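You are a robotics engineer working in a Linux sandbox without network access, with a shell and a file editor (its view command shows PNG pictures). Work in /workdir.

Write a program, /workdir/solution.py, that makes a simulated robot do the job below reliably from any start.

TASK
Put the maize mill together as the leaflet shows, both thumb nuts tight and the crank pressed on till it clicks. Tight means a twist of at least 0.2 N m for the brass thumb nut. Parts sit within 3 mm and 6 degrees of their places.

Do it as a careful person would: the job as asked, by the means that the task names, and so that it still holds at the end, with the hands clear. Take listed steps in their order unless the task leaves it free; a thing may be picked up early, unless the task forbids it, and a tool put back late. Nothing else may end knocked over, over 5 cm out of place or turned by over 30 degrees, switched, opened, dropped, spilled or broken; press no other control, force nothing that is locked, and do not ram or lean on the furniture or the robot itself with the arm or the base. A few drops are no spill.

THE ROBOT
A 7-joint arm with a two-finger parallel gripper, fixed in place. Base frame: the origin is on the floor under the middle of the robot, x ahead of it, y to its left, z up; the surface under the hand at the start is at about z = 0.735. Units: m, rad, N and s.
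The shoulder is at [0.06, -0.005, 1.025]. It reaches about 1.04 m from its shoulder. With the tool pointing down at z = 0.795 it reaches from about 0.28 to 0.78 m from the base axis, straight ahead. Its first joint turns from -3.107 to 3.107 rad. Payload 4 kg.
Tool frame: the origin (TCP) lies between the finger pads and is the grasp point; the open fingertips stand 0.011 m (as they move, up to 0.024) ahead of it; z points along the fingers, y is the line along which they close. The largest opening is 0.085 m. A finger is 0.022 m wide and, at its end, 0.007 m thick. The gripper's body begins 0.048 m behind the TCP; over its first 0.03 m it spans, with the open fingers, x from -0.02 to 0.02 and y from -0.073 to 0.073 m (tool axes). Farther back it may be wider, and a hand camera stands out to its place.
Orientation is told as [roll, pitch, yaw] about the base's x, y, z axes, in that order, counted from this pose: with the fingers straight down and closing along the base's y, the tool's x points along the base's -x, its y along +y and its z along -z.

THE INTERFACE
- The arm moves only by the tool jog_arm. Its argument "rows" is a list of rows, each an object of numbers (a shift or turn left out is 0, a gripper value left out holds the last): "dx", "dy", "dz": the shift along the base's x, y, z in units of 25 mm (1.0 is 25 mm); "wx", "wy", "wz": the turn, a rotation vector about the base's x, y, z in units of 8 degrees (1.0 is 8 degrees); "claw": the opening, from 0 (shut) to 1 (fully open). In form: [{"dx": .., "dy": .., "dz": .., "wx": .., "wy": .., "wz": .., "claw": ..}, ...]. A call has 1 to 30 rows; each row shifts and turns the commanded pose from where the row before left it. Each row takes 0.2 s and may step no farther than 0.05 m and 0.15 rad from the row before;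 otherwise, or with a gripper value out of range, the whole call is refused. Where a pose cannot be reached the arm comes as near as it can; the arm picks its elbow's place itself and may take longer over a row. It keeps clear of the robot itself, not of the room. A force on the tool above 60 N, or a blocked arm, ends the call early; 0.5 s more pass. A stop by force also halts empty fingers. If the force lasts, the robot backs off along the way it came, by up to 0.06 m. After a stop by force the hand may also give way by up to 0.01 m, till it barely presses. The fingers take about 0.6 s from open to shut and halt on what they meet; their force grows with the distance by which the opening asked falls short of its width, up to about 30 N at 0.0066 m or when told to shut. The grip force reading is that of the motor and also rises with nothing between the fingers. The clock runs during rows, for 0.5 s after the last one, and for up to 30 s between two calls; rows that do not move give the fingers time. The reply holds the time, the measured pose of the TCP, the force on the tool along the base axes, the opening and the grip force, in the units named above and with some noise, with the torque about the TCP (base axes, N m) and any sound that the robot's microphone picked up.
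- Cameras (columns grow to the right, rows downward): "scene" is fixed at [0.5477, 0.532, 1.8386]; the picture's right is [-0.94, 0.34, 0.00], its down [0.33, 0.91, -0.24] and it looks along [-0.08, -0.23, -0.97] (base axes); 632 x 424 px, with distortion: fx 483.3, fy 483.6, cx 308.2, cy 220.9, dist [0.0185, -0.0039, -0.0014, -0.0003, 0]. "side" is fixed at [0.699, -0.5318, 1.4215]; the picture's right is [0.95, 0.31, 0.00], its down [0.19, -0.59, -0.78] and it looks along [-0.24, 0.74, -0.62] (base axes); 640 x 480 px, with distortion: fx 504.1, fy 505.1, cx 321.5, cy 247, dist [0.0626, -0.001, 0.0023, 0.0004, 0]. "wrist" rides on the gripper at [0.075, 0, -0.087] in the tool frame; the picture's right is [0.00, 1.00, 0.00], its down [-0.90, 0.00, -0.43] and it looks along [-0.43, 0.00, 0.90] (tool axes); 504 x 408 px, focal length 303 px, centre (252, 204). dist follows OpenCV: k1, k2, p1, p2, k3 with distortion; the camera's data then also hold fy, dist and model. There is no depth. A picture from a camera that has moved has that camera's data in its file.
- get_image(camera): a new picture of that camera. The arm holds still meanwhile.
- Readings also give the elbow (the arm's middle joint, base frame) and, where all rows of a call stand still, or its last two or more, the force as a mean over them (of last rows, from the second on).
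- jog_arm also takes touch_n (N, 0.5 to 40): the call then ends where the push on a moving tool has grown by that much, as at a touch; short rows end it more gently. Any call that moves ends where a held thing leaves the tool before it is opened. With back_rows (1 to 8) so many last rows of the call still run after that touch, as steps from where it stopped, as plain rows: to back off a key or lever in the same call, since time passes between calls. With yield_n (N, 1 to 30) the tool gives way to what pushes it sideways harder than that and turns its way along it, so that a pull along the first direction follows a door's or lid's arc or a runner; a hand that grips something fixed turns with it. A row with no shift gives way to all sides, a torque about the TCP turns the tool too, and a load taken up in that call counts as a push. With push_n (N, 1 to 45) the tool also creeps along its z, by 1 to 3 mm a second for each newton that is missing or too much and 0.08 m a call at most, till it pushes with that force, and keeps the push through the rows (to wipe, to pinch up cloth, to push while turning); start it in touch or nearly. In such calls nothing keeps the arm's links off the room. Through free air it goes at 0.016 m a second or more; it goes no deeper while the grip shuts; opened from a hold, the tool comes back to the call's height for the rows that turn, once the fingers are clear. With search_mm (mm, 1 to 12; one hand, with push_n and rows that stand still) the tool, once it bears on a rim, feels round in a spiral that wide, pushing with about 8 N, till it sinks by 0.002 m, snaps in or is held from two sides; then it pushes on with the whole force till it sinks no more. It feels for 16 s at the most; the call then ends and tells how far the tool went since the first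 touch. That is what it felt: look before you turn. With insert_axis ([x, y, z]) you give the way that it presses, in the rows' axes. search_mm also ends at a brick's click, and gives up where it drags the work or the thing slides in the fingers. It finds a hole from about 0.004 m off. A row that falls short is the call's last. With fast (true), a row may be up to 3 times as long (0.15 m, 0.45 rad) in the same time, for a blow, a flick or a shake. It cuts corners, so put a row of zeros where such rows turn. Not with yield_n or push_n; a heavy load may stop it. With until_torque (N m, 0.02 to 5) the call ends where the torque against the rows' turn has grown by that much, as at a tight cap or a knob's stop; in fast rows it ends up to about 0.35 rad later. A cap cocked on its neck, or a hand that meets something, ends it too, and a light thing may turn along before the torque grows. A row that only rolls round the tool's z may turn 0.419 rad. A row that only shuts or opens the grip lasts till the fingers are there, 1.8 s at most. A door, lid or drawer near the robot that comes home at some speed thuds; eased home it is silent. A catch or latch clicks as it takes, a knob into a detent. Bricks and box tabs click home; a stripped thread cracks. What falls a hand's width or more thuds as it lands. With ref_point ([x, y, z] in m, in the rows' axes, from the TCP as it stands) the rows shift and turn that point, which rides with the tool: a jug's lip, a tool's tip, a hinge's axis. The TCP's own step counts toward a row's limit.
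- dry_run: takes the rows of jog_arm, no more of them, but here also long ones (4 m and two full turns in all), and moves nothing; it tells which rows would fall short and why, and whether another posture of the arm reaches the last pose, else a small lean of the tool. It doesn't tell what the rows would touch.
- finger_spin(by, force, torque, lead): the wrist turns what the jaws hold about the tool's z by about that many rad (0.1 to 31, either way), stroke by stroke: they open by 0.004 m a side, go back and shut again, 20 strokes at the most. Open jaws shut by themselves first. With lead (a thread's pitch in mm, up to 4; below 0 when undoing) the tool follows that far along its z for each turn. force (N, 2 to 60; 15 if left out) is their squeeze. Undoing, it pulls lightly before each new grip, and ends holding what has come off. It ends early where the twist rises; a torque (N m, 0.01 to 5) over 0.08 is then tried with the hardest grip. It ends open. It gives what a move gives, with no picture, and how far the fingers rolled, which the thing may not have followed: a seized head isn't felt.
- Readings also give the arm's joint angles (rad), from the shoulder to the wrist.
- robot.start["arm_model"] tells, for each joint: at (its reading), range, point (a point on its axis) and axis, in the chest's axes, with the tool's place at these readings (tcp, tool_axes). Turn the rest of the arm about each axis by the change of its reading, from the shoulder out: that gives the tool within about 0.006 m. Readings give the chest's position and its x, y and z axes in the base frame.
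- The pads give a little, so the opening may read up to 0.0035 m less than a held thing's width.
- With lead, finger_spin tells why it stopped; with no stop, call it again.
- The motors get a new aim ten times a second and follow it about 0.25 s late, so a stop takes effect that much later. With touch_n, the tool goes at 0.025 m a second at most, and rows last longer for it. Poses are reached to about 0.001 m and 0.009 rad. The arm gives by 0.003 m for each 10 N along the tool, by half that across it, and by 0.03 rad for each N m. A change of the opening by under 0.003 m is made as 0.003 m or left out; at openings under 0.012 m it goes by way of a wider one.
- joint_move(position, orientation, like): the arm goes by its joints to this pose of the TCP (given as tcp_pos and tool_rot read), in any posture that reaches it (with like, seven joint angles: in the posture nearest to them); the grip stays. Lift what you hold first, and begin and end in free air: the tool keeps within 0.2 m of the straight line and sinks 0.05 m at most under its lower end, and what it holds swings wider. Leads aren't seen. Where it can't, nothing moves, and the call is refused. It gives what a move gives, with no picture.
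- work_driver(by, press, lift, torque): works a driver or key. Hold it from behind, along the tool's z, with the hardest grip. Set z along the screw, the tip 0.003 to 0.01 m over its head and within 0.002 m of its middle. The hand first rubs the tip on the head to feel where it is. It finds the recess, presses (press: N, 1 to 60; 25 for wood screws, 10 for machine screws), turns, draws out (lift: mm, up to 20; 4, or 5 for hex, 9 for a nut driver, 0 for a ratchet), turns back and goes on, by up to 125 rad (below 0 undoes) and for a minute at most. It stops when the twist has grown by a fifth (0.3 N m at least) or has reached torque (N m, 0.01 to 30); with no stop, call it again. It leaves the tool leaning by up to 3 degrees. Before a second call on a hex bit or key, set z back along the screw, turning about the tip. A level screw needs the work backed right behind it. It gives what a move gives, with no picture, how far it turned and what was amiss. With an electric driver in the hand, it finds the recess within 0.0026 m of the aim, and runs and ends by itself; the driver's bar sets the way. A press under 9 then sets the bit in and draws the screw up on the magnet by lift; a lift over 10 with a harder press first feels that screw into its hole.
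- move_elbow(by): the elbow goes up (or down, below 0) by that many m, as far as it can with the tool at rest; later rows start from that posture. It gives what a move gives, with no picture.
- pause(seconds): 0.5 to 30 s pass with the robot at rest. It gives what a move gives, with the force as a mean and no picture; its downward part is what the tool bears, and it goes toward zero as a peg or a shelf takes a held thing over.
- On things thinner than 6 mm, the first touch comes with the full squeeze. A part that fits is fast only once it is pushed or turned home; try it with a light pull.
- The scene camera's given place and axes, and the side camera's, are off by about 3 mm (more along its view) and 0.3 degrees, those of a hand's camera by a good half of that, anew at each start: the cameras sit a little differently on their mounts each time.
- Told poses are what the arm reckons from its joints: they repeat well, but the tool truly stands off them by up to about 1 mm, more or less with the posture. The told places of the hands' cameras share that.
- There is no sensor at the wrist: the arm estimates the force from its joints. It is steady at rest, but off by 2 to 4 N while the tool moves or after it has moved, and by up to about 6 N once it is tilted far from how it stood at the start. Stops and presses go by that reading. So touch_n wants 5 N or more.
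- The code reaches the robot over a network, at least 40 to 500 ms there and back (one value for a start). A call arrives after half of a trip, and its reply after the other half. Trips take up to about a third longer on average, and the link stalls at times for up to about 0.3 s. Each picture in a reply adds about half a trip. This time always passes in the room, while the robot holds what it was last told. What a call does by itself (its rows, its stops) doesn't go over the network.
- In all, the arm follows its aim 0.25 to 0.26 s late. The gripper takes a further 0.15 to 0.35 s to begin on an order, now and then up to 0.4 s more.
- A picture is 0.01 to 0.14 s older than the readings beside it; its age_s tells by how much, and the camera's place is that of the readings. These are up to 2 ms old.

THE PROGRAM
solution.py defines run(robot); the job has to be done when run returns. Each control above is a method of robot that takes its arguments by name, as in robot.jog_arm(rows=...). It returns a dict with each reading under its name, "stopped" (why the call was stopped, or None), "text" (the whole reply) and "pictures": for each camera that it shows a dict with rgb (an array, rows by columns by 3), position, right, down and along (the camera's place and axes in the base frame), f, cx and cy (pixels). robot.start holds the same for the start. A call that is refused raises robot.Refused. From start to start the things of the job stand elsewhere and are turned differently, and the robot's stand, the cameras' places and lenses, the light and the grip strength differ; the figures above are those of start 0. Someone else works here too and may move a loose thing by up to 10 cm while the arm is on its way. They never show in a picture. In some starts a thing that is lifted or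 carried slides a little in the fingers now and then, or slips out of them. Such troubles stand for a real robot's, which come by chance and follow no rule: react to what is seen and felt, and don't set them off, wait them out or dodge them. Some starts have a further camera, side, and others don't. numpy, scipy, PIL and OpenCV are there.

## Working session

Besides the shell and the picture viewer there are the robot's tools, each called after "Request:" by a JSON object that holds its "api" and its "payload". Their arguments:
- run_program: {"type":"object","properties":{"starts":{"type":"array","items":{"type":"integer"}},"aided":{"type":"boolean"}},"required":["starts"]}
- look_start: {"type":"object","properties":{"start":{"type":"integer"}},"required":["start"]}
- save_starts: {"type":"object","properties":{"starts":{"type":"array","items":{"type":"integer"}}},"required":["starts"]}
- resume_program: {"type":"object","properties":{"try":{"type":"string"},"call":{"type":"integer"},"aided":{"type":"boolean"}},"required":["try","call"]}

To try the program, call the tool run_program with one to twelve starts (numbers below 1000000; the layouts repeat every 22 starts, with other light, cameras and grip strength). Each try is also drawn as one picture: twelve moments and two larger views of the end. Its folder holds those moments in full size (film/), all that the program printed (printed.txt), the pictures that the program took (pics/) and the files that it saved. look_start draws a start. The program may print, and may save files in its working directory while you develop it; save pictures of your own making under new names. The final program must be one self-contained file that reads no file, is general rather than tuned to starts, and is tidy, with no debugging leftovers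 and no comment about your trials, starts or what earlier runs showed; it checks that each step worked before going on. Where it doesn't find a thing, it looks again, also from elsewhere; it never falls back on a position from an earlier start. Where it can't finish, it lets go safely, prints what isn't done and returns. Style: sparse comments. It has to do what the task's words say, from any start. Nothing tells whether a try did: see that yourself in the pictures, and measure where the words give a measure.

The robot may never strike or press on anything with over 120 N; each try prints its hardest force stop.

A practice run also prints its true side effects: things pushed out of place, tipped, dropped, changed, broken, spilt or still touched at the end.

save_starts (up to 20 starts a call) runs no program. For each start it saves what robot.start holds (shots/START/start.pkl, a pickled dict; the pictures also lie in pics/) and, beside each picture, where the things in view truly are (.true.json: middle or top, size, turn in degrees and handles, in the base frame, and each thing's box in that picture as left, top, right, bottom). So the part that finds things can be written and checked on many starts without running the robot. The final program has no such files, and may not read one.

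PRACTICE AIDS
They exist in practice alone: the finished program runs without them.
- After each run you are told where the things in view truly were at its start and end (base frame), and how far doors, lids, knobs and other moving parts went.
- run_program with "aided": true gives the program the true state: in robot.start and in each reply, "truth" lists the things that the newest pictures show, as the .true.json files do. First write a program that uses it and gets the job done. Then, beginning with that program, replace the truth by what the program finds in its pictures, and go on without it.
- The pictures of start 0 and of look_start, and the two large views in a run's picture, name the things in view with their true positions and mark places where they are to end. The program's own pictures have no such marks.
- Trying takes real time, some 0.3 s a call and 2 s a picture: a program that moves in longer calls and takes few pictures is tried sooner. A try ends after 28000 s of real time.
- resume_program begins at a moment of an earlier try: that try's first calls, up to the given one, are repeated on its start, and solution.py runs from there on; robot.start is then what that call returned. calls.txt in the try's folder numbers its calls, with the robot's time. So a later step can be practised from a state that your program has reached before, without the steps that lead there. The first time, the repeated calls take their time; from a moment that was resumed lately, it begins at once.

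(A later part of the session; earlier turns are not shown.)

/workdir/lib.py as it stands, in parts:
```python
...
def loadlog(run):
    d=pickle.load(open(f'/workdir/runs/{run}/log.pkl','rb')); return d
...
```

```bash
cd /workdir; cat src/40_arm.py src/50_plan.py dev.py nt.sh show.py
```

```text
# ---------------------------------------------------------------- the arm

def tool_pose(reply):
    return pose(reply['tcp_pos'], Rotation.from_euler('xyz', reply['tool_rot']).as_matrix() @ DOWN)


class Reach:
    """What the arm can do with its elbow up."""

    def __init__(self, start):
        model = start['arm_model']
        chest = pose(start['chest position'], np.array(start['chest axes']).T)
        self.shoulder, elbow, wrist = put(chest, model['point'])[[1, 3, 5]]
        self.upper, self.fore = norm(elbow - self.shoulder), norm(wrist - elbow)
        self.hand = norm(put(chest, model['tcp']) - wrist)
        self.limit = np.array(model['range'])[:, 1]
        self.near, self.far = (norm(self.upper * X + self.fore * level(a)) for a in (self.limit[3] - 0.02, 0.3))

    def wrist(self, T):
        return T[:3, 3] - self.hand * T[:3, 2] - self.shoulder

    def joints(self, T):
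        w = self.wrist(T)
        d = np.clip(norm(w), self.near, self.far)
        bend = np.arccos((d * d - self.upper ** 2 - self.fore ** 2) / (2 * self.upper * self.fore))
        lift = np.arccos(w[2] / norm(w)) - np.arcsin(self.fore * np.sin(bend) / d)
        M = (turn(Z * heading(w)) @ turn(Y * (lift + bend))).T @ T[:3, :3] @ turn(Z * np.pi)
        q5, q6, q7 = -heading(M[:, 2]), np.arccos(np.clip(M[2, 2], -1, 1)), -np.arctan2(M[2, 1], -M[2, 0])
        if abs(q5) > 2.0:
            q5, q6, q7 = wrap(q5 + np.pi), -q6, wrap(q7 + np.pi)
        return np.array([heading(w), lift, 0, bend, q5, q6, q7])

    def strain(self, T):
        """A cost that rises towards the limits, and is infinite beyond them."""
        d, q = norm(self.wrist(T)), self.joints(T)
        spare = np.array([(d - self.near) / 0.03, (self.far - d) / 0.02, (self.limit[5] - 0.08 - abs(q[5])) / 0.15,
                          (self.limit[6] - 0.2 - abs(q[6])) / 0.35])
        if spare.min() < 0:
            return np.inf
        return 2 * np.exp(-spare).sum() + np.exp(-max(q[5], 0) / 0.3) + 0.5 * (q[4] / 1.5) ** 2

    def drawn_in(self, T):
        """The pose, moved to or from the shoulder's axis as far as the arm's length asks."""
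        w = self.wrist(T)
        least, most = (np.sqrt(max(d * d - w[2] ** 2, 0.15 ** 2)) for d in (self.near, self.far))
        r = norm(w[:2])
        return shifted(T, level(heading(w)) * (np.clip(r, least, most) - r))

    def attitude(self, T, q7):
        """The tool's lean and twist, as seen from the shoulder and unwound like the last joint."""
        R = turn(-Z * heading(T[:3, 3] - self.shoulder)) @ T[:3, :3]
        lean = swing(-Z, R[:, 2])
        twist = heading((lean.T @ R @ DOWN)[:, 0])
        return np.r_[turn_of(lean)[:2], q7 - np.pi + wrap(twist - q7 + np.pi)]

    def between(self, A, q7, B):
        """Poses from A to B that keep the last joint off its stop."""
        a, b = self.attitude(A, q7), self.attitude(B, self.joints(B)[6])
        n = int(max(norm(B[:3, 3] - A[:3, 3]) / 0.025, norm(b - a) / 0.2)) + 1
        path = []
        for t in np.linspace(0, 1, n + 1):
            p, c = A[:3, 3] + t * (B[:3, 3] - A[:3, 3]), a + t * (b - a)
            path.append(pose(p, turn(Z * heading(p - self.shoulder)) @ turn(c * [1, 1, 0]) @ turn(Z * c[2]) @ DOWN))
        return path


class Arm:
    """The robot's controls. Rows count from the commanded pose, which is kept in aim."""

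    def __init__(self, robot):
        self.robot, self.reach, self.mount = robot, Reach(robot.start), MOUNT
        self.offset = np.zeros(3)  # between the readings and the places told with the pictures
        self.read(robot.start)
        self.aim = self.at

    def read(self, reply):
        self.reply, self.at = reply, shifted(tool_pose(reply), self.offset)
        self.gap, self.q = reply['finger_gap'], np.array(reply['joint angles'])
        self.force = np.array(reply.get('mean force', reply['force']))

    def call(self, control, **arguments):
        """A control that moves the arm by itself."""
        self.read(getattr(self.robot, control)(**arguments))
        self.aim = self.at
        note(control, {k: v for k, v in arguments.items() if k != 'rows'}, self.force, self.gap / MM, [l for l in self.reply['text'].split('\n') if not l.startswith(('clock', 'tcp', 'tool_r', 'force', 'mean f', 'finger_g', 'joint', 'elbow', 'chest'))])  #D
        return self.reply['text']

    def jog(self, path, step=0.04, rest=0, **how):
        """Runs through the poses; tells whether it got to the end."""
        rows, ends, a = [], [], self.aim
        for b in path:
            shift, spin = b[:3, 3] - a[:3, 3], turn_of(b[:3, :3] @ a[:3, :3].T)
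            n = int(max(norm(shift) / step, norm(spin) / 0.14) * 0.999) + 1
            row = np.r_[shift / 0.025, spin / (8 * DEG)] / n
            rows += [dict(zip(('dx', 'dy', 'dz', 'wx', 'wy', 'wz'), row.round(6).tolist()))] * n
            ends += [pose(a[:3, 3] + shift * t, turn(spin * t) @ a[:3, :3]) for t in np.arange(1, n + 1) / n]
            a = b
        rows, ends = rows + [{}] * rest, ends + [a] * rest
        for i in range(0, len(rows), 30):
            self.read(self.robot.jog_arm(rows=rows[i:i + 30], **how))
            self.aim = ends[i:i + 30][-1]
            if self.reply['stopped'] or 'out of reach' in self.reply['text']:
                note('  halted', (self.reply['stopped'] or 'reach')[:50], self.force, self.q, (self.at - self.aim)[:3, 3] / MM)  #D
                self.aim = self.at
                return False
        if 'push_n' in how or 'yield_n' in how:
            self.aim = self.at
        return True

    def shift(self, d, **how):
        return self.jog([shifted(self.aim, d)], **how)

    def settle(self, T, point=0 * X, within=0.5 * MM):
        """In free air: brings the measured pose to T, above all a point given in the tool's frame."""
        for k in range(4):
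            spin = turn_of(T[:3, :3] @ self.at[:3, :3].T)
            off = put(T, point) - put(self.at, point)
            askew = k < 2 and norm(spin) > 0.007
            if not askew and norm(off * [1, 1, 0.5]) < within:
                break
            goal = shifted(self.aim, off if norm(off) > MM else 0.7 * off)
            if not self.jog([turned(goal, turn(spin), put(goal, point)) if askew else goal], 0.01):
                raise Trouble('the arm was stopped while lining up')
        note('  settled', k, off / MM, spin * 1000)  #D

    def open(self, gap):
        self.read(self.robot.jog_arm(rows=[{'claw': float(np.clip(gap / FULL_GAP, 0, 1))}]))

    def look(self):
        view = View(self.robot.get_image(camera='wrist')['pictures']['wrist'], self.gap)
        view.id = len(LOG) - 1  #D
        self.at = view.camera @ inv(MOUNT)
        self.offset += 0.6 * (self.at[:3, 3] - self.reply['tcp_pos'] - self.offset)
        return view.from_camera(self.at @ self.mount, self.at)

    def calibrate(self, views):
        """Finds how the camera sits on the hand, from the open fingers in these views."""
        found = fit(PadOutline(), np.eye(4), [v.from_camera(MOUNT, None) for v in views], [2, 2, 2, 0.15, 0.15, 0.15],
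                    reaches=(6, 4, 3, 2, 1.3, 1))
        note('mount', found.score, found.T[:3, 3] / MM, turn_of(found.T[:3, :3]) / DEG)  #D
        self.mount = inv(found.T) @ MOUNT
        return [v.from_camera(v.tool @ self.mount, v.tool) for v in views]


# ---------------------------------------------------------------- room to move

BACK_OFF = 0.03
SPINS = [pose(R=turn(Z * a)) for a in np.arange(0, 360, 15) * DEG]


def hand_blocks(gap):
    h, tip = gap / MM / 2, tip_reach(gap) / MM
    wide = max(64, h + 32)
    return [b for s in (-1, 1) for b in (
        Block(-11, 11, s * h, s * (h + 8), tip - 38, tip), Block(-9, 9, s * (h + 7), s * (h + 14), tip - 38, tip - 6),
        Block(-18, 18, s * h, s * (h + 32), tip - 70, tip - 37))] + [
        Block(-20, 20, -wide, wide, -100, -48), Block(-38, 38, -40, 40, -130, -76), Block(-58, -35, -16, 16, -118, -78),
        Block(35, 98, -15, 15, -128, -76), Block(38, 86, -50, 50, -168, -128), Block(-48, 48, -48, 48, -360, -130)]


def backed(T, by=BACK_OFF):
    return T @ pose(-Z * by)


class Thing:
    def __init__(self, kind, T):
        self.kind, self.T, self.fitted = kind, T, False

    @property
    def skin(self):
        return put(self.T, self.kind.shape.skin)

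    @property
    def middle(self):
        return put(self.T, self.kind.shape.middle)

    def poses(self):
        """The poses in which it looks as it does."""
        spins = SPINS[:1] if self.kind.period else SPINS
        flips = [np.eye(4)] + [pose(Z * self.kind.height, turn(X * np.pi))] * self.kind.flips
        return [self.T @ flip @ spin for flip in flips for spin in spins]


class Plan:
    """A thing, a grip, the thing's pose where it is taken and where it is let go, and their cost."""

    def __init__(self, thing, grip, source, place, cost):
        self.thing, self.grip, self.source, self.place, self.cost = thing, grip, source, place, cost


class World:
    """What stands where, and which ways are clear."""
    WALL = 0.32  # from the board's middle
    CELL, BESIDE, ABOVE = 0.005, 0.02, 0.015

    def __init__(self, reach, board, leaflet):
        self.reach, self.board, self.things = reach, board, []
        sheet = Block(-LEAFLET_WIDTH / 2 / MM - 15, LEAFLET_WIDTH / 2 / MM + 15, -15, -14, 0, LEAFLET_HEIGHT / MM + 10)
        rim = np.vstack([P for P, _ in BOARD.solids[0].edges(4 * MM)])
        self.fixed = np.vstack([put(leaflet, sheet.skin(0.012)), put(board, rim[rim[:, 2] > -MM / 10])])

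    def cloud(self, but=None):
        return np.vstack([self.fixed] + [t.skin for t in self.things if t is not but])

    def shapes(self, but=None):
        return [(t.kind.shape, t.T) for t in self.things if t is not but]

    def floor(self, P):
        on_board = (np.abs(put(inv(self.board), P)[..., :2]) < BOARD.skin.max(0)[:2]).all(-1)
        return np.where(on_board, BOARD_TOP, TABLE)

    def past_wall(self, P):
        return put(inv(self.board), P)[..., 1] - self.WALL

    def crowding(self, poses, gap, cloud):
        """A cost that rises as the hand comes near things, and is infinite if it would touch one."""
        lo, hi = (np.array(v) for v in zip(*[(b.lo, b.hi) for b in hand_blocks(gap)]))
        corners = np.where(np.array(list(itertools.product((0, 1), repeat=3)))[:, None], lo, hi)
        least = np.ones(len(lo))
        for T in poses:
            W = put(T, corners)
            least = np.minimum(least, np.minimum(W[..., 2] - self.floor(W), -self.past_wall(W)).min(0))
            Q = put(inv(T), cloud[((cloud > W.min((0, 1)) - 0.015) & (cloud < W.max((0, 1)) + 0.015)).all(1)])
            Q = Q[((Q > lo.min(0) - 0.015) & (Q < hi.max(0) + 0.015)).all(1), None]
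            d = np.maximum(np.maximum(lo - Q, Q - hi), 0)
            least = np.minimum(least, np.sqrt((d * d).sum(2).min(0, initial=1)))
            if least.min() < MM:
                return np.inf
        return np.exp(-least / (6 * MM)).sum()

    def access(self, kind, P, grip, rise, cloud, limit):
        """The cost of taking or leaving a part at P, which has to rise by so much to come free."""
        T, own = P @ grip.T, put(P, kind.shape.skin)
        if T[2, 2] > -0.45:
            return np.inf
        cost = sum(self.reach.strain(U) for U in (T, shifted(T, rise * Z), backed(T))) / 3
        way_out = [T, backed(T, BACK_OFF / 2)] + [shifted(backed(T), z * Z) for z in np.arange(0, 0.21, 0.02)]
        for poses, gap, points, weight in (
                ([T], grip.width + 5 * MM, own, 0), (way_out, grip.opening, np.vstack([cloud, own]), 1),
                ([shifted(T, z * Z) for z in np.arange(0, rise + 0.01, 0.015)], grip.width, cloud, 0.5)):
            crowding = self.crowding(poses, gap, points) if cost < limit else np.inf
            if crowding == np.inf:
                return np.inf
            cost += weight * crowding
        return cost

    def plan(self, thing, grips, places, rise):
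        """The cheapest way to bring the thing to one of the places; its cost is infinite if there is none."""
        cloud, best = self.cloud(thing), Plan(thing, None, None, None, np.inf)

        def cheapest(grip, poses, rise, limit):
            found = None
            for P in sorted(poses, key=lambda P: self.reach.strain(P @ grip.T)):
                cost = self.access(thing.kind, P, grip, rise, cloud, limit)
                if cost < limit:
                    limit, found = cost, P
            return limit, found

        for grip in sorted(grips, key=lambda g: g.cost):
            taking, source = cheapest(grip, thing.poses(), 0.03, best.cost - grip.cost - 1)
            if source is not None:
                leaving, place = cheapest(grip, places, rise, best.cost - grip.cost - taking)
                if place is not None:
                    best = Plan(thing, grip, source, place, grip.cost + taking + leaving)
        return best

    def heights(self, but=None):
        """A function that gives the lowest safe height over points."""
        def cell(P):
            return tuple(np.clip((P[:, :2] + 1.2) / self.CELL, 0, 479).astype(int).T)

        cloud, top = self.cloud(but), np.full((480, 480), BOARD_TOP, np.float32)
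        np.maximum.at(top, cell(cloud), cloud[:, 2])
        top = cv2.dilate(top, cv2.getStructuringElement(cv2.MORPH_ELLIPSE, (2 * round(self.BESIDE / self.CELL) + 1,) * 2))
        return lambda P: top[cell(P)] + self.ABOVE

    def cleared(self, T, body, heights):
        """The pose, raised and drawn in until the body (points in the tool's frame) is well clear."""
        for _ in range(4):
            T = shifted(T, -self.board[:3, 1] * max(self.past_wall(put(T, body)).max(), 0))
            P = put(T, body)
            T = self.reach.drawn_in(shifted(T, Z * max((heights(P) - P[:, 2]).max(), 0)))
        return T

    def route(self, A, q7, B, body, heights):
        """From over A to over B, no higher than what lies between asks."""
        path = self.reach.between(A, q7, B)
        z = np.array([self.cleared(T, body, heights)[2, 3] for T in path])
        z = np.maximum(z, np.maximum(np.r_[z[1:], z[-1]], np.r_[z[0], z[:-1]]) - self.ABOVE / 2)
        z = np.minimum(np.maximum.accumulate(z), np.maximum.accumulate(z[::-1])[::-1])
        return [self.cleared(shifted(T, Z * (h - T[2, 3])), body, heights) for T, h in zip(path, z)]


import pickle, time, os, json
NOTES = []
LOG = []
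STATES = {}
FITS = []
KINDS = {k.name: k for k in list(globals().values()) if isinstance(k, Kind)}
RESUME = None
def note(*a):
    np.set_printoptions(precision=2, suppress=True, linewidth=200)
    NOTES.append(f'[{len(LOG)-1}] ' + ' '.join(f'{x:.2f}' if isinstance(x, float) else str(x).replace('\n', ' | ') for x in a))
def shape_name(s):
    return next((k.name for k in KINDS.values() if k.shape is s), None)
def keep(label, thing, found, views, others):
    d = np.r_[(put(found.T, 0 * X) - put(thing.T, 0 * X)) / MM, turn_of(found.T[:3, :3] @ thing.T[:3, :3].T) / DEG]
    note(f'  #{len(FITS)}', label, thing.kind.name, found.score, np.array(found.scores), found.count, 'moved', d)
    FITS.append(dict(label=label, kind=thing.kind.name, T0=thing.T, T=found.T, others=[(shape_name(s), T) for s, T in others],
                     views=[(v.id, v.camera, v.tool, v.gap, [(shape_name(s), T) for s, T in v.load]) for v in views]))
class Rec:
    def __init__(s, robot):
        global RESUME
        s._r = robot; s.start = robot.start; s.Refused = robot.Refused
        if os.path.exists('/workdir/resume.json') and robot.start['clock'] > 0:
            for name in json.load(open('/workdir/resume.json')):
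                old = pickle.load(open(f'/workdir/runs/{name}/log.pkl', 'rb'))
                for step, st in old['states'].items():
                    if abs(old['log'][st['call']][2].get('clock', -9) - robot.start['clock']) < 3 and norm(np.array(old['log'][st['call']][2]['tcp_pos']) - robot.start['tcp_pos']) < .002:
                        RESUME = dict(st, step=step, now=robot.start); LOG[:] = old['log'][:st['call'] + 1]; s.start = LOG[0][2]
                        STATES.update({k: v for k, v in old['states'].items() if k < step})
            assert RESUME
        else:
            s.keep('start', {}, robot.start)
    def keep(s, n, k, r):
        r = dict(r); r['pictures'] = {c: {a: b for a, b in p.items() if a != 'rgb'} for c, p in r.get('pictures', {}).items()}
        LOG.append((n, k, r))
    def __getattr__(s, n):
        def f(**k):
            r = getattr(s._r, n)(**k); s.keep(n, k, r)
            if 'hear' in r['text'] or 'sound' in r['text']: note('SOUND', [l for l in r['text'].split('\n') if 'hear' in l or 'sound' in l])
            return r
        return f
def resumed(job):
    if RESUME is None: return False
    st = RESUME; arm = job.arm
    arm.mount, arm.offset = st['mount'], st['offset']; arm.read(st['now']); arm.aim = st['aim']
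    job.world = World(arm.reach, st['board'], np.eye(4)); job.world.fixed = st['fixed']
    for n, T, f in st['things']:
        t = Thing(KINDS[n], T); t.fitted = f; job.world.things.append(t)
    job.lens = arm.look()
    return True
def skip(job, step):
    if RESUME is not None and step < RESUME['step']: return True
    arm = job.arm
    arm.jog([arm.aim])
    STATES[step] = dict(call=len(LOG) - 1, mount=arm.mount, offset=arm.offset.copy(), aim=arm.aim, board=job.world.board, fixed=job.world.fixed,
                        things=[(t.kind.name, t.T, t.fitted) for t in job.world.things])
    note('STEP', step, 'clock', arm.reply['clock'], 'cpu', time.process_time() - T_START)
    save()
    return False
def save():
    pickle.dump(dict(log=LOG, states=STATES, fits=FITS, first=RESUME['call'] if RESUME else 0), open('log.pkl', 'wb'))
    open('notes.txt', 'w').write('\n'.join(NOTES) + '\n')
_run = run
def run(robot):
    global T_START
    T_START = time.process_time()
    try:
        _run(Rec(robot))
    except Exception:
        import traceback; note(traceback.format_exc()); print(traceback.format_exc()[-600:])
    finally:
        note('cpu', time.process_time() - T_START)
        save()
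# usage: nt.sh run [from-call] [to-call]
grep -v -e cand -e '] found' runs/$1/notes.txt | awk -v a=${2:-0} -v b=${3:-99999} -F'[][]' '!/^\[/ || ($2>=a && $2<=b)' | sed 's/  */ /g' | cut -c1-${W:-200}
from lib import *
KINDS={k.name:k for k in list(globals().values()) if isinstance(k,Kind)}
def picfiles(run,d):
    fs=sorted(glob.glob(f'/workdir/runs/{run}/pics/*_wrist.png'),key=lambda f:int(f.split('/')[-1].split('_')[0]))
    ids=[i for i,(n,k,r) in enumerate(d['log']) if n=='get_image' and k['camera']=='wrist']
    return dict(zip(ids[::-1],fs[::-1]))
def fitviews(run,d,F):
    files=picfiles(run,d); out=[]
    for i,cam,tool,gap,load in F['views']:
        v=View(loadpic(files[i]),gap).from_camera(cam,tool); v.load=[(KINDS[n].shape,T) for n,T in load]; v.id=i; out.append(v)
    return out
def draw(v,shape,T,others,size=380,box=None,full=False):
    P,D=v.seen(shape,T,others); uv=v.project(put(T,P))
    if full or not len(uv): box=(0,-48,504,456)
    if box is None:
        c=(uv.min(0)+uv.max(0))/2; h=(uv.max(0)-uv.min(0)).max()/2+15; box=(c[0]-h,c[1]-h,c[0]+h,c[1]+h)
    s=size/(box[2]-box[0]); M=np.array([[s,0,-box[0]*s],[0,s,-box[1]*s]],float)
    im=cv2.warpAffine((255*(v.rgb/255)**.7).astype('uint8'),M,(size,size),flags=cv2.INTER_CUBIC)
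    for u in uv: cv2.circle(im,tuple(np.int32((u-box[:2])*s*16)),13,(255,0,255),-1,cv2.LINE_AA,4)
    return im
if __name__=='__main__':
    run=sys.argv[1]; d=loadlog(run); ims=[]
    for a in sys.argv[2:]:
        if a[0]=='p':
            i=int(a[1:]); files=picfiles(run,d); i=min(files,key=lambda j:abs(j-i))
            im=cv2.resize((255*(loadpic(files[i])['rgb']/255)**.7).astype('uint8'),(380,308),interpolation=cv2.INTER_AREA); cv2.putText(im,f'p{i}',(3,15),0,.5,(0,255,255),1); ims.append(im); continue
        n,_,w=a.rstrip('f').partition(':'); F=d['fits'][int(n)]; vs=fitviews(run,d,F)
        for v in ([vs[int(w)]] if w else vs):
            im=draw(v,KINDS[F['kind']].shape,F['T'],[(KINDS[k].shape,T) for k,T in F['others']],full=a.endswith('f'))
            cv2.putText(im,f"#{n} {F['label']} p{v.id}",(3,15),0,.5,(0,255,255),1); ims.append(im)
    sheet(ims,'v/a.png',4)
```

```bash
cd /workdir; ls runs/009_start10 runs/009_start10/film; cat lib.py; python - <<'E'
from lib import *
d=loadlog('009_start10')
for i in (519,521,523,525,527,558,559,560,681,683,685):
    n,k,r=d['log'][i]; print(i,n,{a:b for a,b in k.items() if a!='rows'}, len(k.get('rows',[])), repr(r['text'])[:900], r['stopped']); print()
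print(d['log'][521][2].keys())
E
```

```text
runs/009_start10:
calls.txt
film
film.png
log.pkl
notes.txt
pics
printed.txt
solution.py

runs/009_start10/film:
00_0s.png
01_56s.png
02_103s.png
03_150s.png
04_213s.png
05_293s.png
06_455s.png
07_637s.png
08_791s.png
09_980s.png
10_1272s.png
11_1433s.png
import glob,json,pickle,sys,time
from PIL import Image
for _f in sorted(glob.glob('/workdir/src/[0-7]*.py')): exec(compile(open(_f).read(),_f,'exec'))
def note(*a): pass
np.set_printoptions(precision=4,suppress=True,linewidth=160)
def loadpic(path):
    p=json.load(open(path[:-4]+'.json')); p['rgb']=np.array(Image.open(path).convert('RGB')); return p
def overlay(view,items,box=None,scale=4,g=0.7,hand=True,size=None):
    pts=[]
    for sh,T in items:
        P,D=view.seen(sh,T,[i for i in items if i[1] is not T],hand); pts.append(view.project(put(T,P)))
    uv=np.vstack(pts)
    if box is None:
        if not len(uv): uv=np.array([[0,0],view.size])
        c=(uv.min(0)+uv.max(0))/2; h=(uv.max(0)-uv.min(0)).max()/2+10; box=(c[0]-h,c[1]-h,c[0]+h,c[1]+h)
    if size: scale=size/(box[2]-box[0])
    M=np.array([[scale,0,-box[0]*scale],[0,scale,-box[1]*scale]],float)
    im=cv2.warpAffine((255*(view.rgb/255)**g).astype('uint8'),M,(int(round((box[2]-box[0])*scale)),int(round((box[3]-box[1])*scale))),flags=cv2.INTER_CUBIC)
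    for u in uv: cv2.circle(im,tuple(np.int32((u-box[:2])*scale*16)),16,(255,0,255),-1,cv2.LINE_AA,4)
    return im
def sheet(ims,out,cols=4):
    w=max(i.shape[1] for i in ims);h=max(i.shape[0] for i in ims)
    W=np.zeros((h*((len(ims)+cols-1)//cols),w*cols,3),'uint8')
    for i,im in enumerate(ims): W[h*(i//cols):h*(i//cols)+im.shape[0],w*(i%cols):w*(i%cols)+im.shape[1]]=im
    Image.fromarray(W).save(out)
def loadlog(run):
    d=pickle.load(open(f'/workdir/runs/{run}/log.pkl','rb')); return d
def campose(p): return pose(p['position'],Rotation.from_matrix(np.array([p[k] for k in ('right','down','along')]).T).as_matrix())
def pv(T): return np.r_[T[:3,3]/MM,turn_of(T[:3,:3])*1000].round(1)
def fk(start,q):
    m=start['arm_model']; chest=pose(start['chest position'],np.array(start['chest axes']).T)
    T=np.eye(4)
    for p,a,ang in zip(put(chest,m['point']),unit(np.array(m['axis'])@chest[:3,:3].T),np.array(q)-m['at']):
        R=turn(a*ang); T=T@pose(p-R@p,R)
    return T@chest@pose(m['tcp'],np.array(m['tool_axes']).T)
def runviews(run,upto=None,calibrate=True):
    fs=sorted(glob.glob(f'/workdir/runs/{run}/pics/*_wrist.png'))[1:upto]
    vs=[View(loadpic(f),FULL_GAP) for f in fs]
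    vs=[v.from_camera(v.camera,v.camera@inv(MOUNT)) for v in vs]
    if calibrate:
        a=Arm.__new__(Arm); vs=a.calibrate(vs)
    return vs
def runscene(run): return View(loadpic(f'/workdir/runs/{run}/pics/000_scene.png'))
519 jog_arm {'touch_n': 7} 26 "clock: 802.7\ntcp_pos: [0.3977, 0.4615, 0.9588]\ntool_rot: [-0.004, 0.004, -1.054]\nforce: [-0.1, -0.7, -0.5]\nft_torque: [0.19, 0.23, 0.12]\nfinger_gap: 0.0269\ngrasp_force: 34.6\njoint angles: [0.757, 0.724, -0.367, 1.127, 0.241, 1.33, 0.993]\nelbow: [0.2651, 0.1859, 1.3421]\njoints allow a turn about the tool's z of: [4.538, -2.443]\nchest position: [0.0001, -0.0001, 1.0249]\nchest axes: [[1.0, 0.0, 0.0], [0.0, 1.0, 0.0], [0.0, 0.0, 1.0]]\nstopped in row 16: the force on the tool changed by as much as was asked; the commanded pose now lies on the row's line, as far along as the tool got" stopped in row 16: the force on the tool changed by as much as was asked; the commanded pose now lies on the row's line, as far along as the tool got

521 finger_spin {'by': 31, 'force': 15, 'torque': 0.3, 'lead': 1.25} 0 'clock: 866.9\ntcp_pos: [0.3977, 0.4621, 0.9566]\ntool_rot: [-0.01, -0.005, 1.04]\nforce: [-1.2, -0.9, 0.0]\nmean force: [-1.03, -0.88, -0.03]\nft_torque: [0.14, -0.13, 0.08]\nfinger_gap: 0.0407\ngrasp_force: 0.0\njoint angles: [1.196, 0.716, 0.51, 1.166, -0.326, 1.332, -2.82]\nelbow: [0.168, 0.2568, 1.3399]\nchest position: [0.0001, -0.0001, 1.0249]\nchest axes: [[1.0, 0.0, 0.0], [0.0, 1.0, 0.0], [0.0, 0.0, 1.0]]\nfingers rolled: 16.755\nstrokes: 6' None

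523 finger_spin {'by': 31, 'force': 15, 'torque': 0.3, 'lead': 1.25} 0 'clock: 926.3\ntcp_pos: [0.3975, 0.4622, 0.9551]\ntool_rot: [-0.012, 0.005, 0.874]\nforce: [-0.4, -0.9, -0.1]\nmean force: [-0.4, -1.01, -0.1]\nft_torque: [0.17, 0.07, -0.06]\nfinger_gap: 0.0407\ngrasp_force: 0.1\njoint angles: [1.201, 0.728, 0.524, 1.152, -0.335, 1.349, -2.983]\nelbow: [0.168, 0.2612, 1.337]\nchest position: [0.0001, -0.0001, 1.0249]\nchest axes: [[1.0, 0.0, 0.0], [0.0, 1.0, 0.0], [0.0, 0.0, 1.0]]\nfingers rolled: 12.741\nstrokes: 5' None

525 finger_spin {'by': 31, 'force': 15, 'torque': 0.3, 'lead': 1.25} 0 'clock: 979.6\ntcp_pos: [0.3976, 0.462, 0.954]\ntool_rot: [0.012, 0.016, 2.485]\nforce: [-0.5, -1.0, -0.2]\nmean force: [-0.57, -0.98, -0.24]\nft_torque: [0.22, 0.15, -0.04]\nfinger_gap: 0.0412\ngrasp_force: 0.0\njoint angles: [1.016, 0.705, 0.143, 1.133, -0.079, 1.323, -1.543]\nelbow: [0.209, 0.229, 1.3451]\nchest position: [0.0001, -0.0001, 1.0249]\nchest axes: [[1.0, 0.0, 0.0], [0.0, 1.0, 0.0], [0.0, 0.0, 1.0]]\nfingers rolled: 8.378\nstrokes: 5\nstopped: the twist at the wrist rose to the torque asked for' the twist at the wrist rose to the torque asked for

527 finger_spin {'by': 31, 'force': 15, 'torque': 0.3, 'lead': 1.25} 0 'clock: 991.3\ntcp_pos: [0.3974, 0.4621, 0.9541]\ntool_rot: [0.011, 0.016, 2.44]\nforce: [-0.5, -1.6, -1.1]\nmean force: [-0.46, -1.6, -1.04]\nft_torque: [0.2, -0.04, -0.07]\nfinger_gap: 0.0412\ngrasp_force: 0.1\njoint angles: [1.021, 0.703, 0.154, 1.136, -0.087, 1.319, -1.583]\nelbow: [0.2067, 0.23, 1.3449]\nchest position: [0.0001, -0.0001, 1.0249]\nchest axes: [[1.0, 0.0, 0.0], [0.0, 1.0, 0.0], [0.0, 0.0, 1.0]]\nfingers rolled: 0.035\nstrokes: 2\nstopped: the twist at the wrist rose to the torque asked for' the twist at the wrist rose to the torque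 asked for

558 jog_arm {} 24 "clock: 1054.5\ntcp_pos: [0.3248, 0.3161, 0.8614]\ntool_rot: [-0.07, -0.124, -2.234]\nforce: [-1.4, 0.9, 0.3]\nft_torque: [-0.15, -0.21, -0.09]\nfinger_gap: 0.0\ngrasp_force: 24.7\njoint angles: [0.698, 0.567, -0.19, 1.761, 0.047, 0.949, 0.01]\nelbow: [0.236, 0.1401, 1.3801]\njoints allow a turn about the tool's z of: [4.189, -4.014]\nchest position: [0.0, -0.0001, 1.0249]\nchest axes: [[1.0, -0.0002, 0.0001], [0.0002, 1.0, -0.0001], [-0.0001, 0.0001, 1.0]]\nstopped in row 15: the held thing left the tool; the commanded pose is now the measured one" stopped in row 15: the held thing left the tool; the commanded pose is now the measured one

559 jog_arm {} 1 "clock: 1055.9\ntcp_pos: [0.3247, 0.3165, 0.861]\ntool_rot: [-0.07, -0.124, -2.234]\nforce: [-1.3, -0.8, 0.3]\nmean force: [-1.21, -0.85, 0.29]\nft_torque: [0.09, -0.23, -0.12]\nfinger_gap: 0.0367\ngrasp_force: 0.1\njoint angles: [0.696, 0.569, -0.19, 1.761, 0.045, 0.948, 0.01]\nelbow: [0.2371, 0.1409, 1.3801]\njoints allow a turn about the tool's z of: [4.189, -4.014]\nchest position: [0.0001, -0.0001, 1.0249]\nchest axes: [[1.0, 0.0, 0.0], [0.0, 1.0, 0.0], [0.0, 0.0, 1.0]]" None

560 jog_arm {} 4 "clock: 1057.4\ntcp_pos: [0.3283, 0.3177, 0.8914]\ntool_rot: [-0.07, -0.124, -2.234]\nforce: [-0.6, -2.0, -0.2]\nft_torque: [0.21, 0.02, -0.17]\nfinger_gap: 0.0367\ngrasp_force: 0.0\njoint angles: [0.689, 0.527, -0.195, 1.712, 0.038, 1.037, 0.016]\nelbow: [0.2261, 0.1301, 1.3889]\njoints allow a turn about the tool's z of: [4.189, -4.189]\nchest position: [0.0001, -0.0001, 1.0249]\nchest axes: [[1.0, 0.0, 0.0], [0.0, 1.0, 0.0], [0.0, 0.0, 1.0]]" None

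681 jog_arm {'touch_n': 7} 23 "clock: 1413.0\ntcp_pos: [0.4508, 0.4098, 0.9737]\ntool_rot: [0.002, -0.026, -0.801]\nforce: [1.5, -2.7, 1.0]\nft_torque: [0.18, 0.1, -0.17]\nfinger_gap: 0.0256\ngrasp_force: 35.0\njoint angles: [0.471, 0.785, -0.775, 1.117, 0.548, 1.435, 1.178]\nelbow: [0.326, 0.127, 1.3251]\njoints allow a turn about the tool's z of: [4.712, -2.094]\nchest position: [0.0001, -0.0002, 1.0249]\nchest axes: [[1.0, 0.0, 0.0], [0.0, 1.0, 0.0001], [0.0, -0.0001, 1.0]]\nstopped in row 21: the force on the tool changed by as much as was asked; the commanded pose now lies on the row's line, as far along as the tool got" stopped in row 21: the force on the tool changed by as much as was asked; the commanded pose now lies on the row's line, as far along as the tool got

683 jog_arm {'push_n': 30} 15 "clock: 1416.8\ntcp_pos: [0.4504, 0.411, 0.9604]\ntool_rot: [0.009, -0.024, -0.803]\nforce: [-3.1, -7.6, 29.3]\nmean force: [-2.59, -6.9, 22.72]\nft_torque: [-0.22, 0.2, -0.17]\nfinger_gap: 0.0256\ngrasp_force: 34.8\njoint angles: [0.469, 0.794, -0.766, 1.147, 0.553, 1.393, 1.166]\nelbow: [0.3281, 0.1281, 1.3229]\njoints allow a turn about the tool's z of: [5.061, -2.094]\nchest position: [-0.0004, -0.0006, 1.0249]\nchest axes: [[1.0, 0.0, 0.0005], [0.0, 1.0, 0.0006], [-0.0005, -0.0006, 1.0]]\nheard: snap" None

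685 jog_arm {} 4 "clock: 1418.5\ntcp_pos: [0.4504, 0.4109, 0.9604]\ntool_rot: [0.007, -0.021, -0.796]\nforce: [-2.1, -5.4, 20.3]\nft_torque: [-0.1, 0.19, -0.19]\nfinger_gap: 0.0252\ngrasp_force: 34.4\njoint angles: [0.468, 0.794, -0.766, 1.147, 0.548, 1.393, 1.176]\nelbow: [0.3281, 0.1281, 1.3229]\njoints allow a turn about the tool's z of: [5.061, -2.094]\nchest position: [-0.0002, -0.0005, 1.0249]\nchest axes: [[1.0, 0.0, 0.0003], [0.0, 1.0, 0.0004], [-0.0003, -0.0004, 1.0]]" None

dict_keys(['stopped', 'text', 'clock', 'tcp_pos', 'tool_rot', 'force', 'mean force', 'ft_torque', 'finger_gap', 'grasp_force', 'joint angles', 'elbow', 'chest position', 'chest axes', 'fingers rolled', 'strokes', 'pictures'])
```

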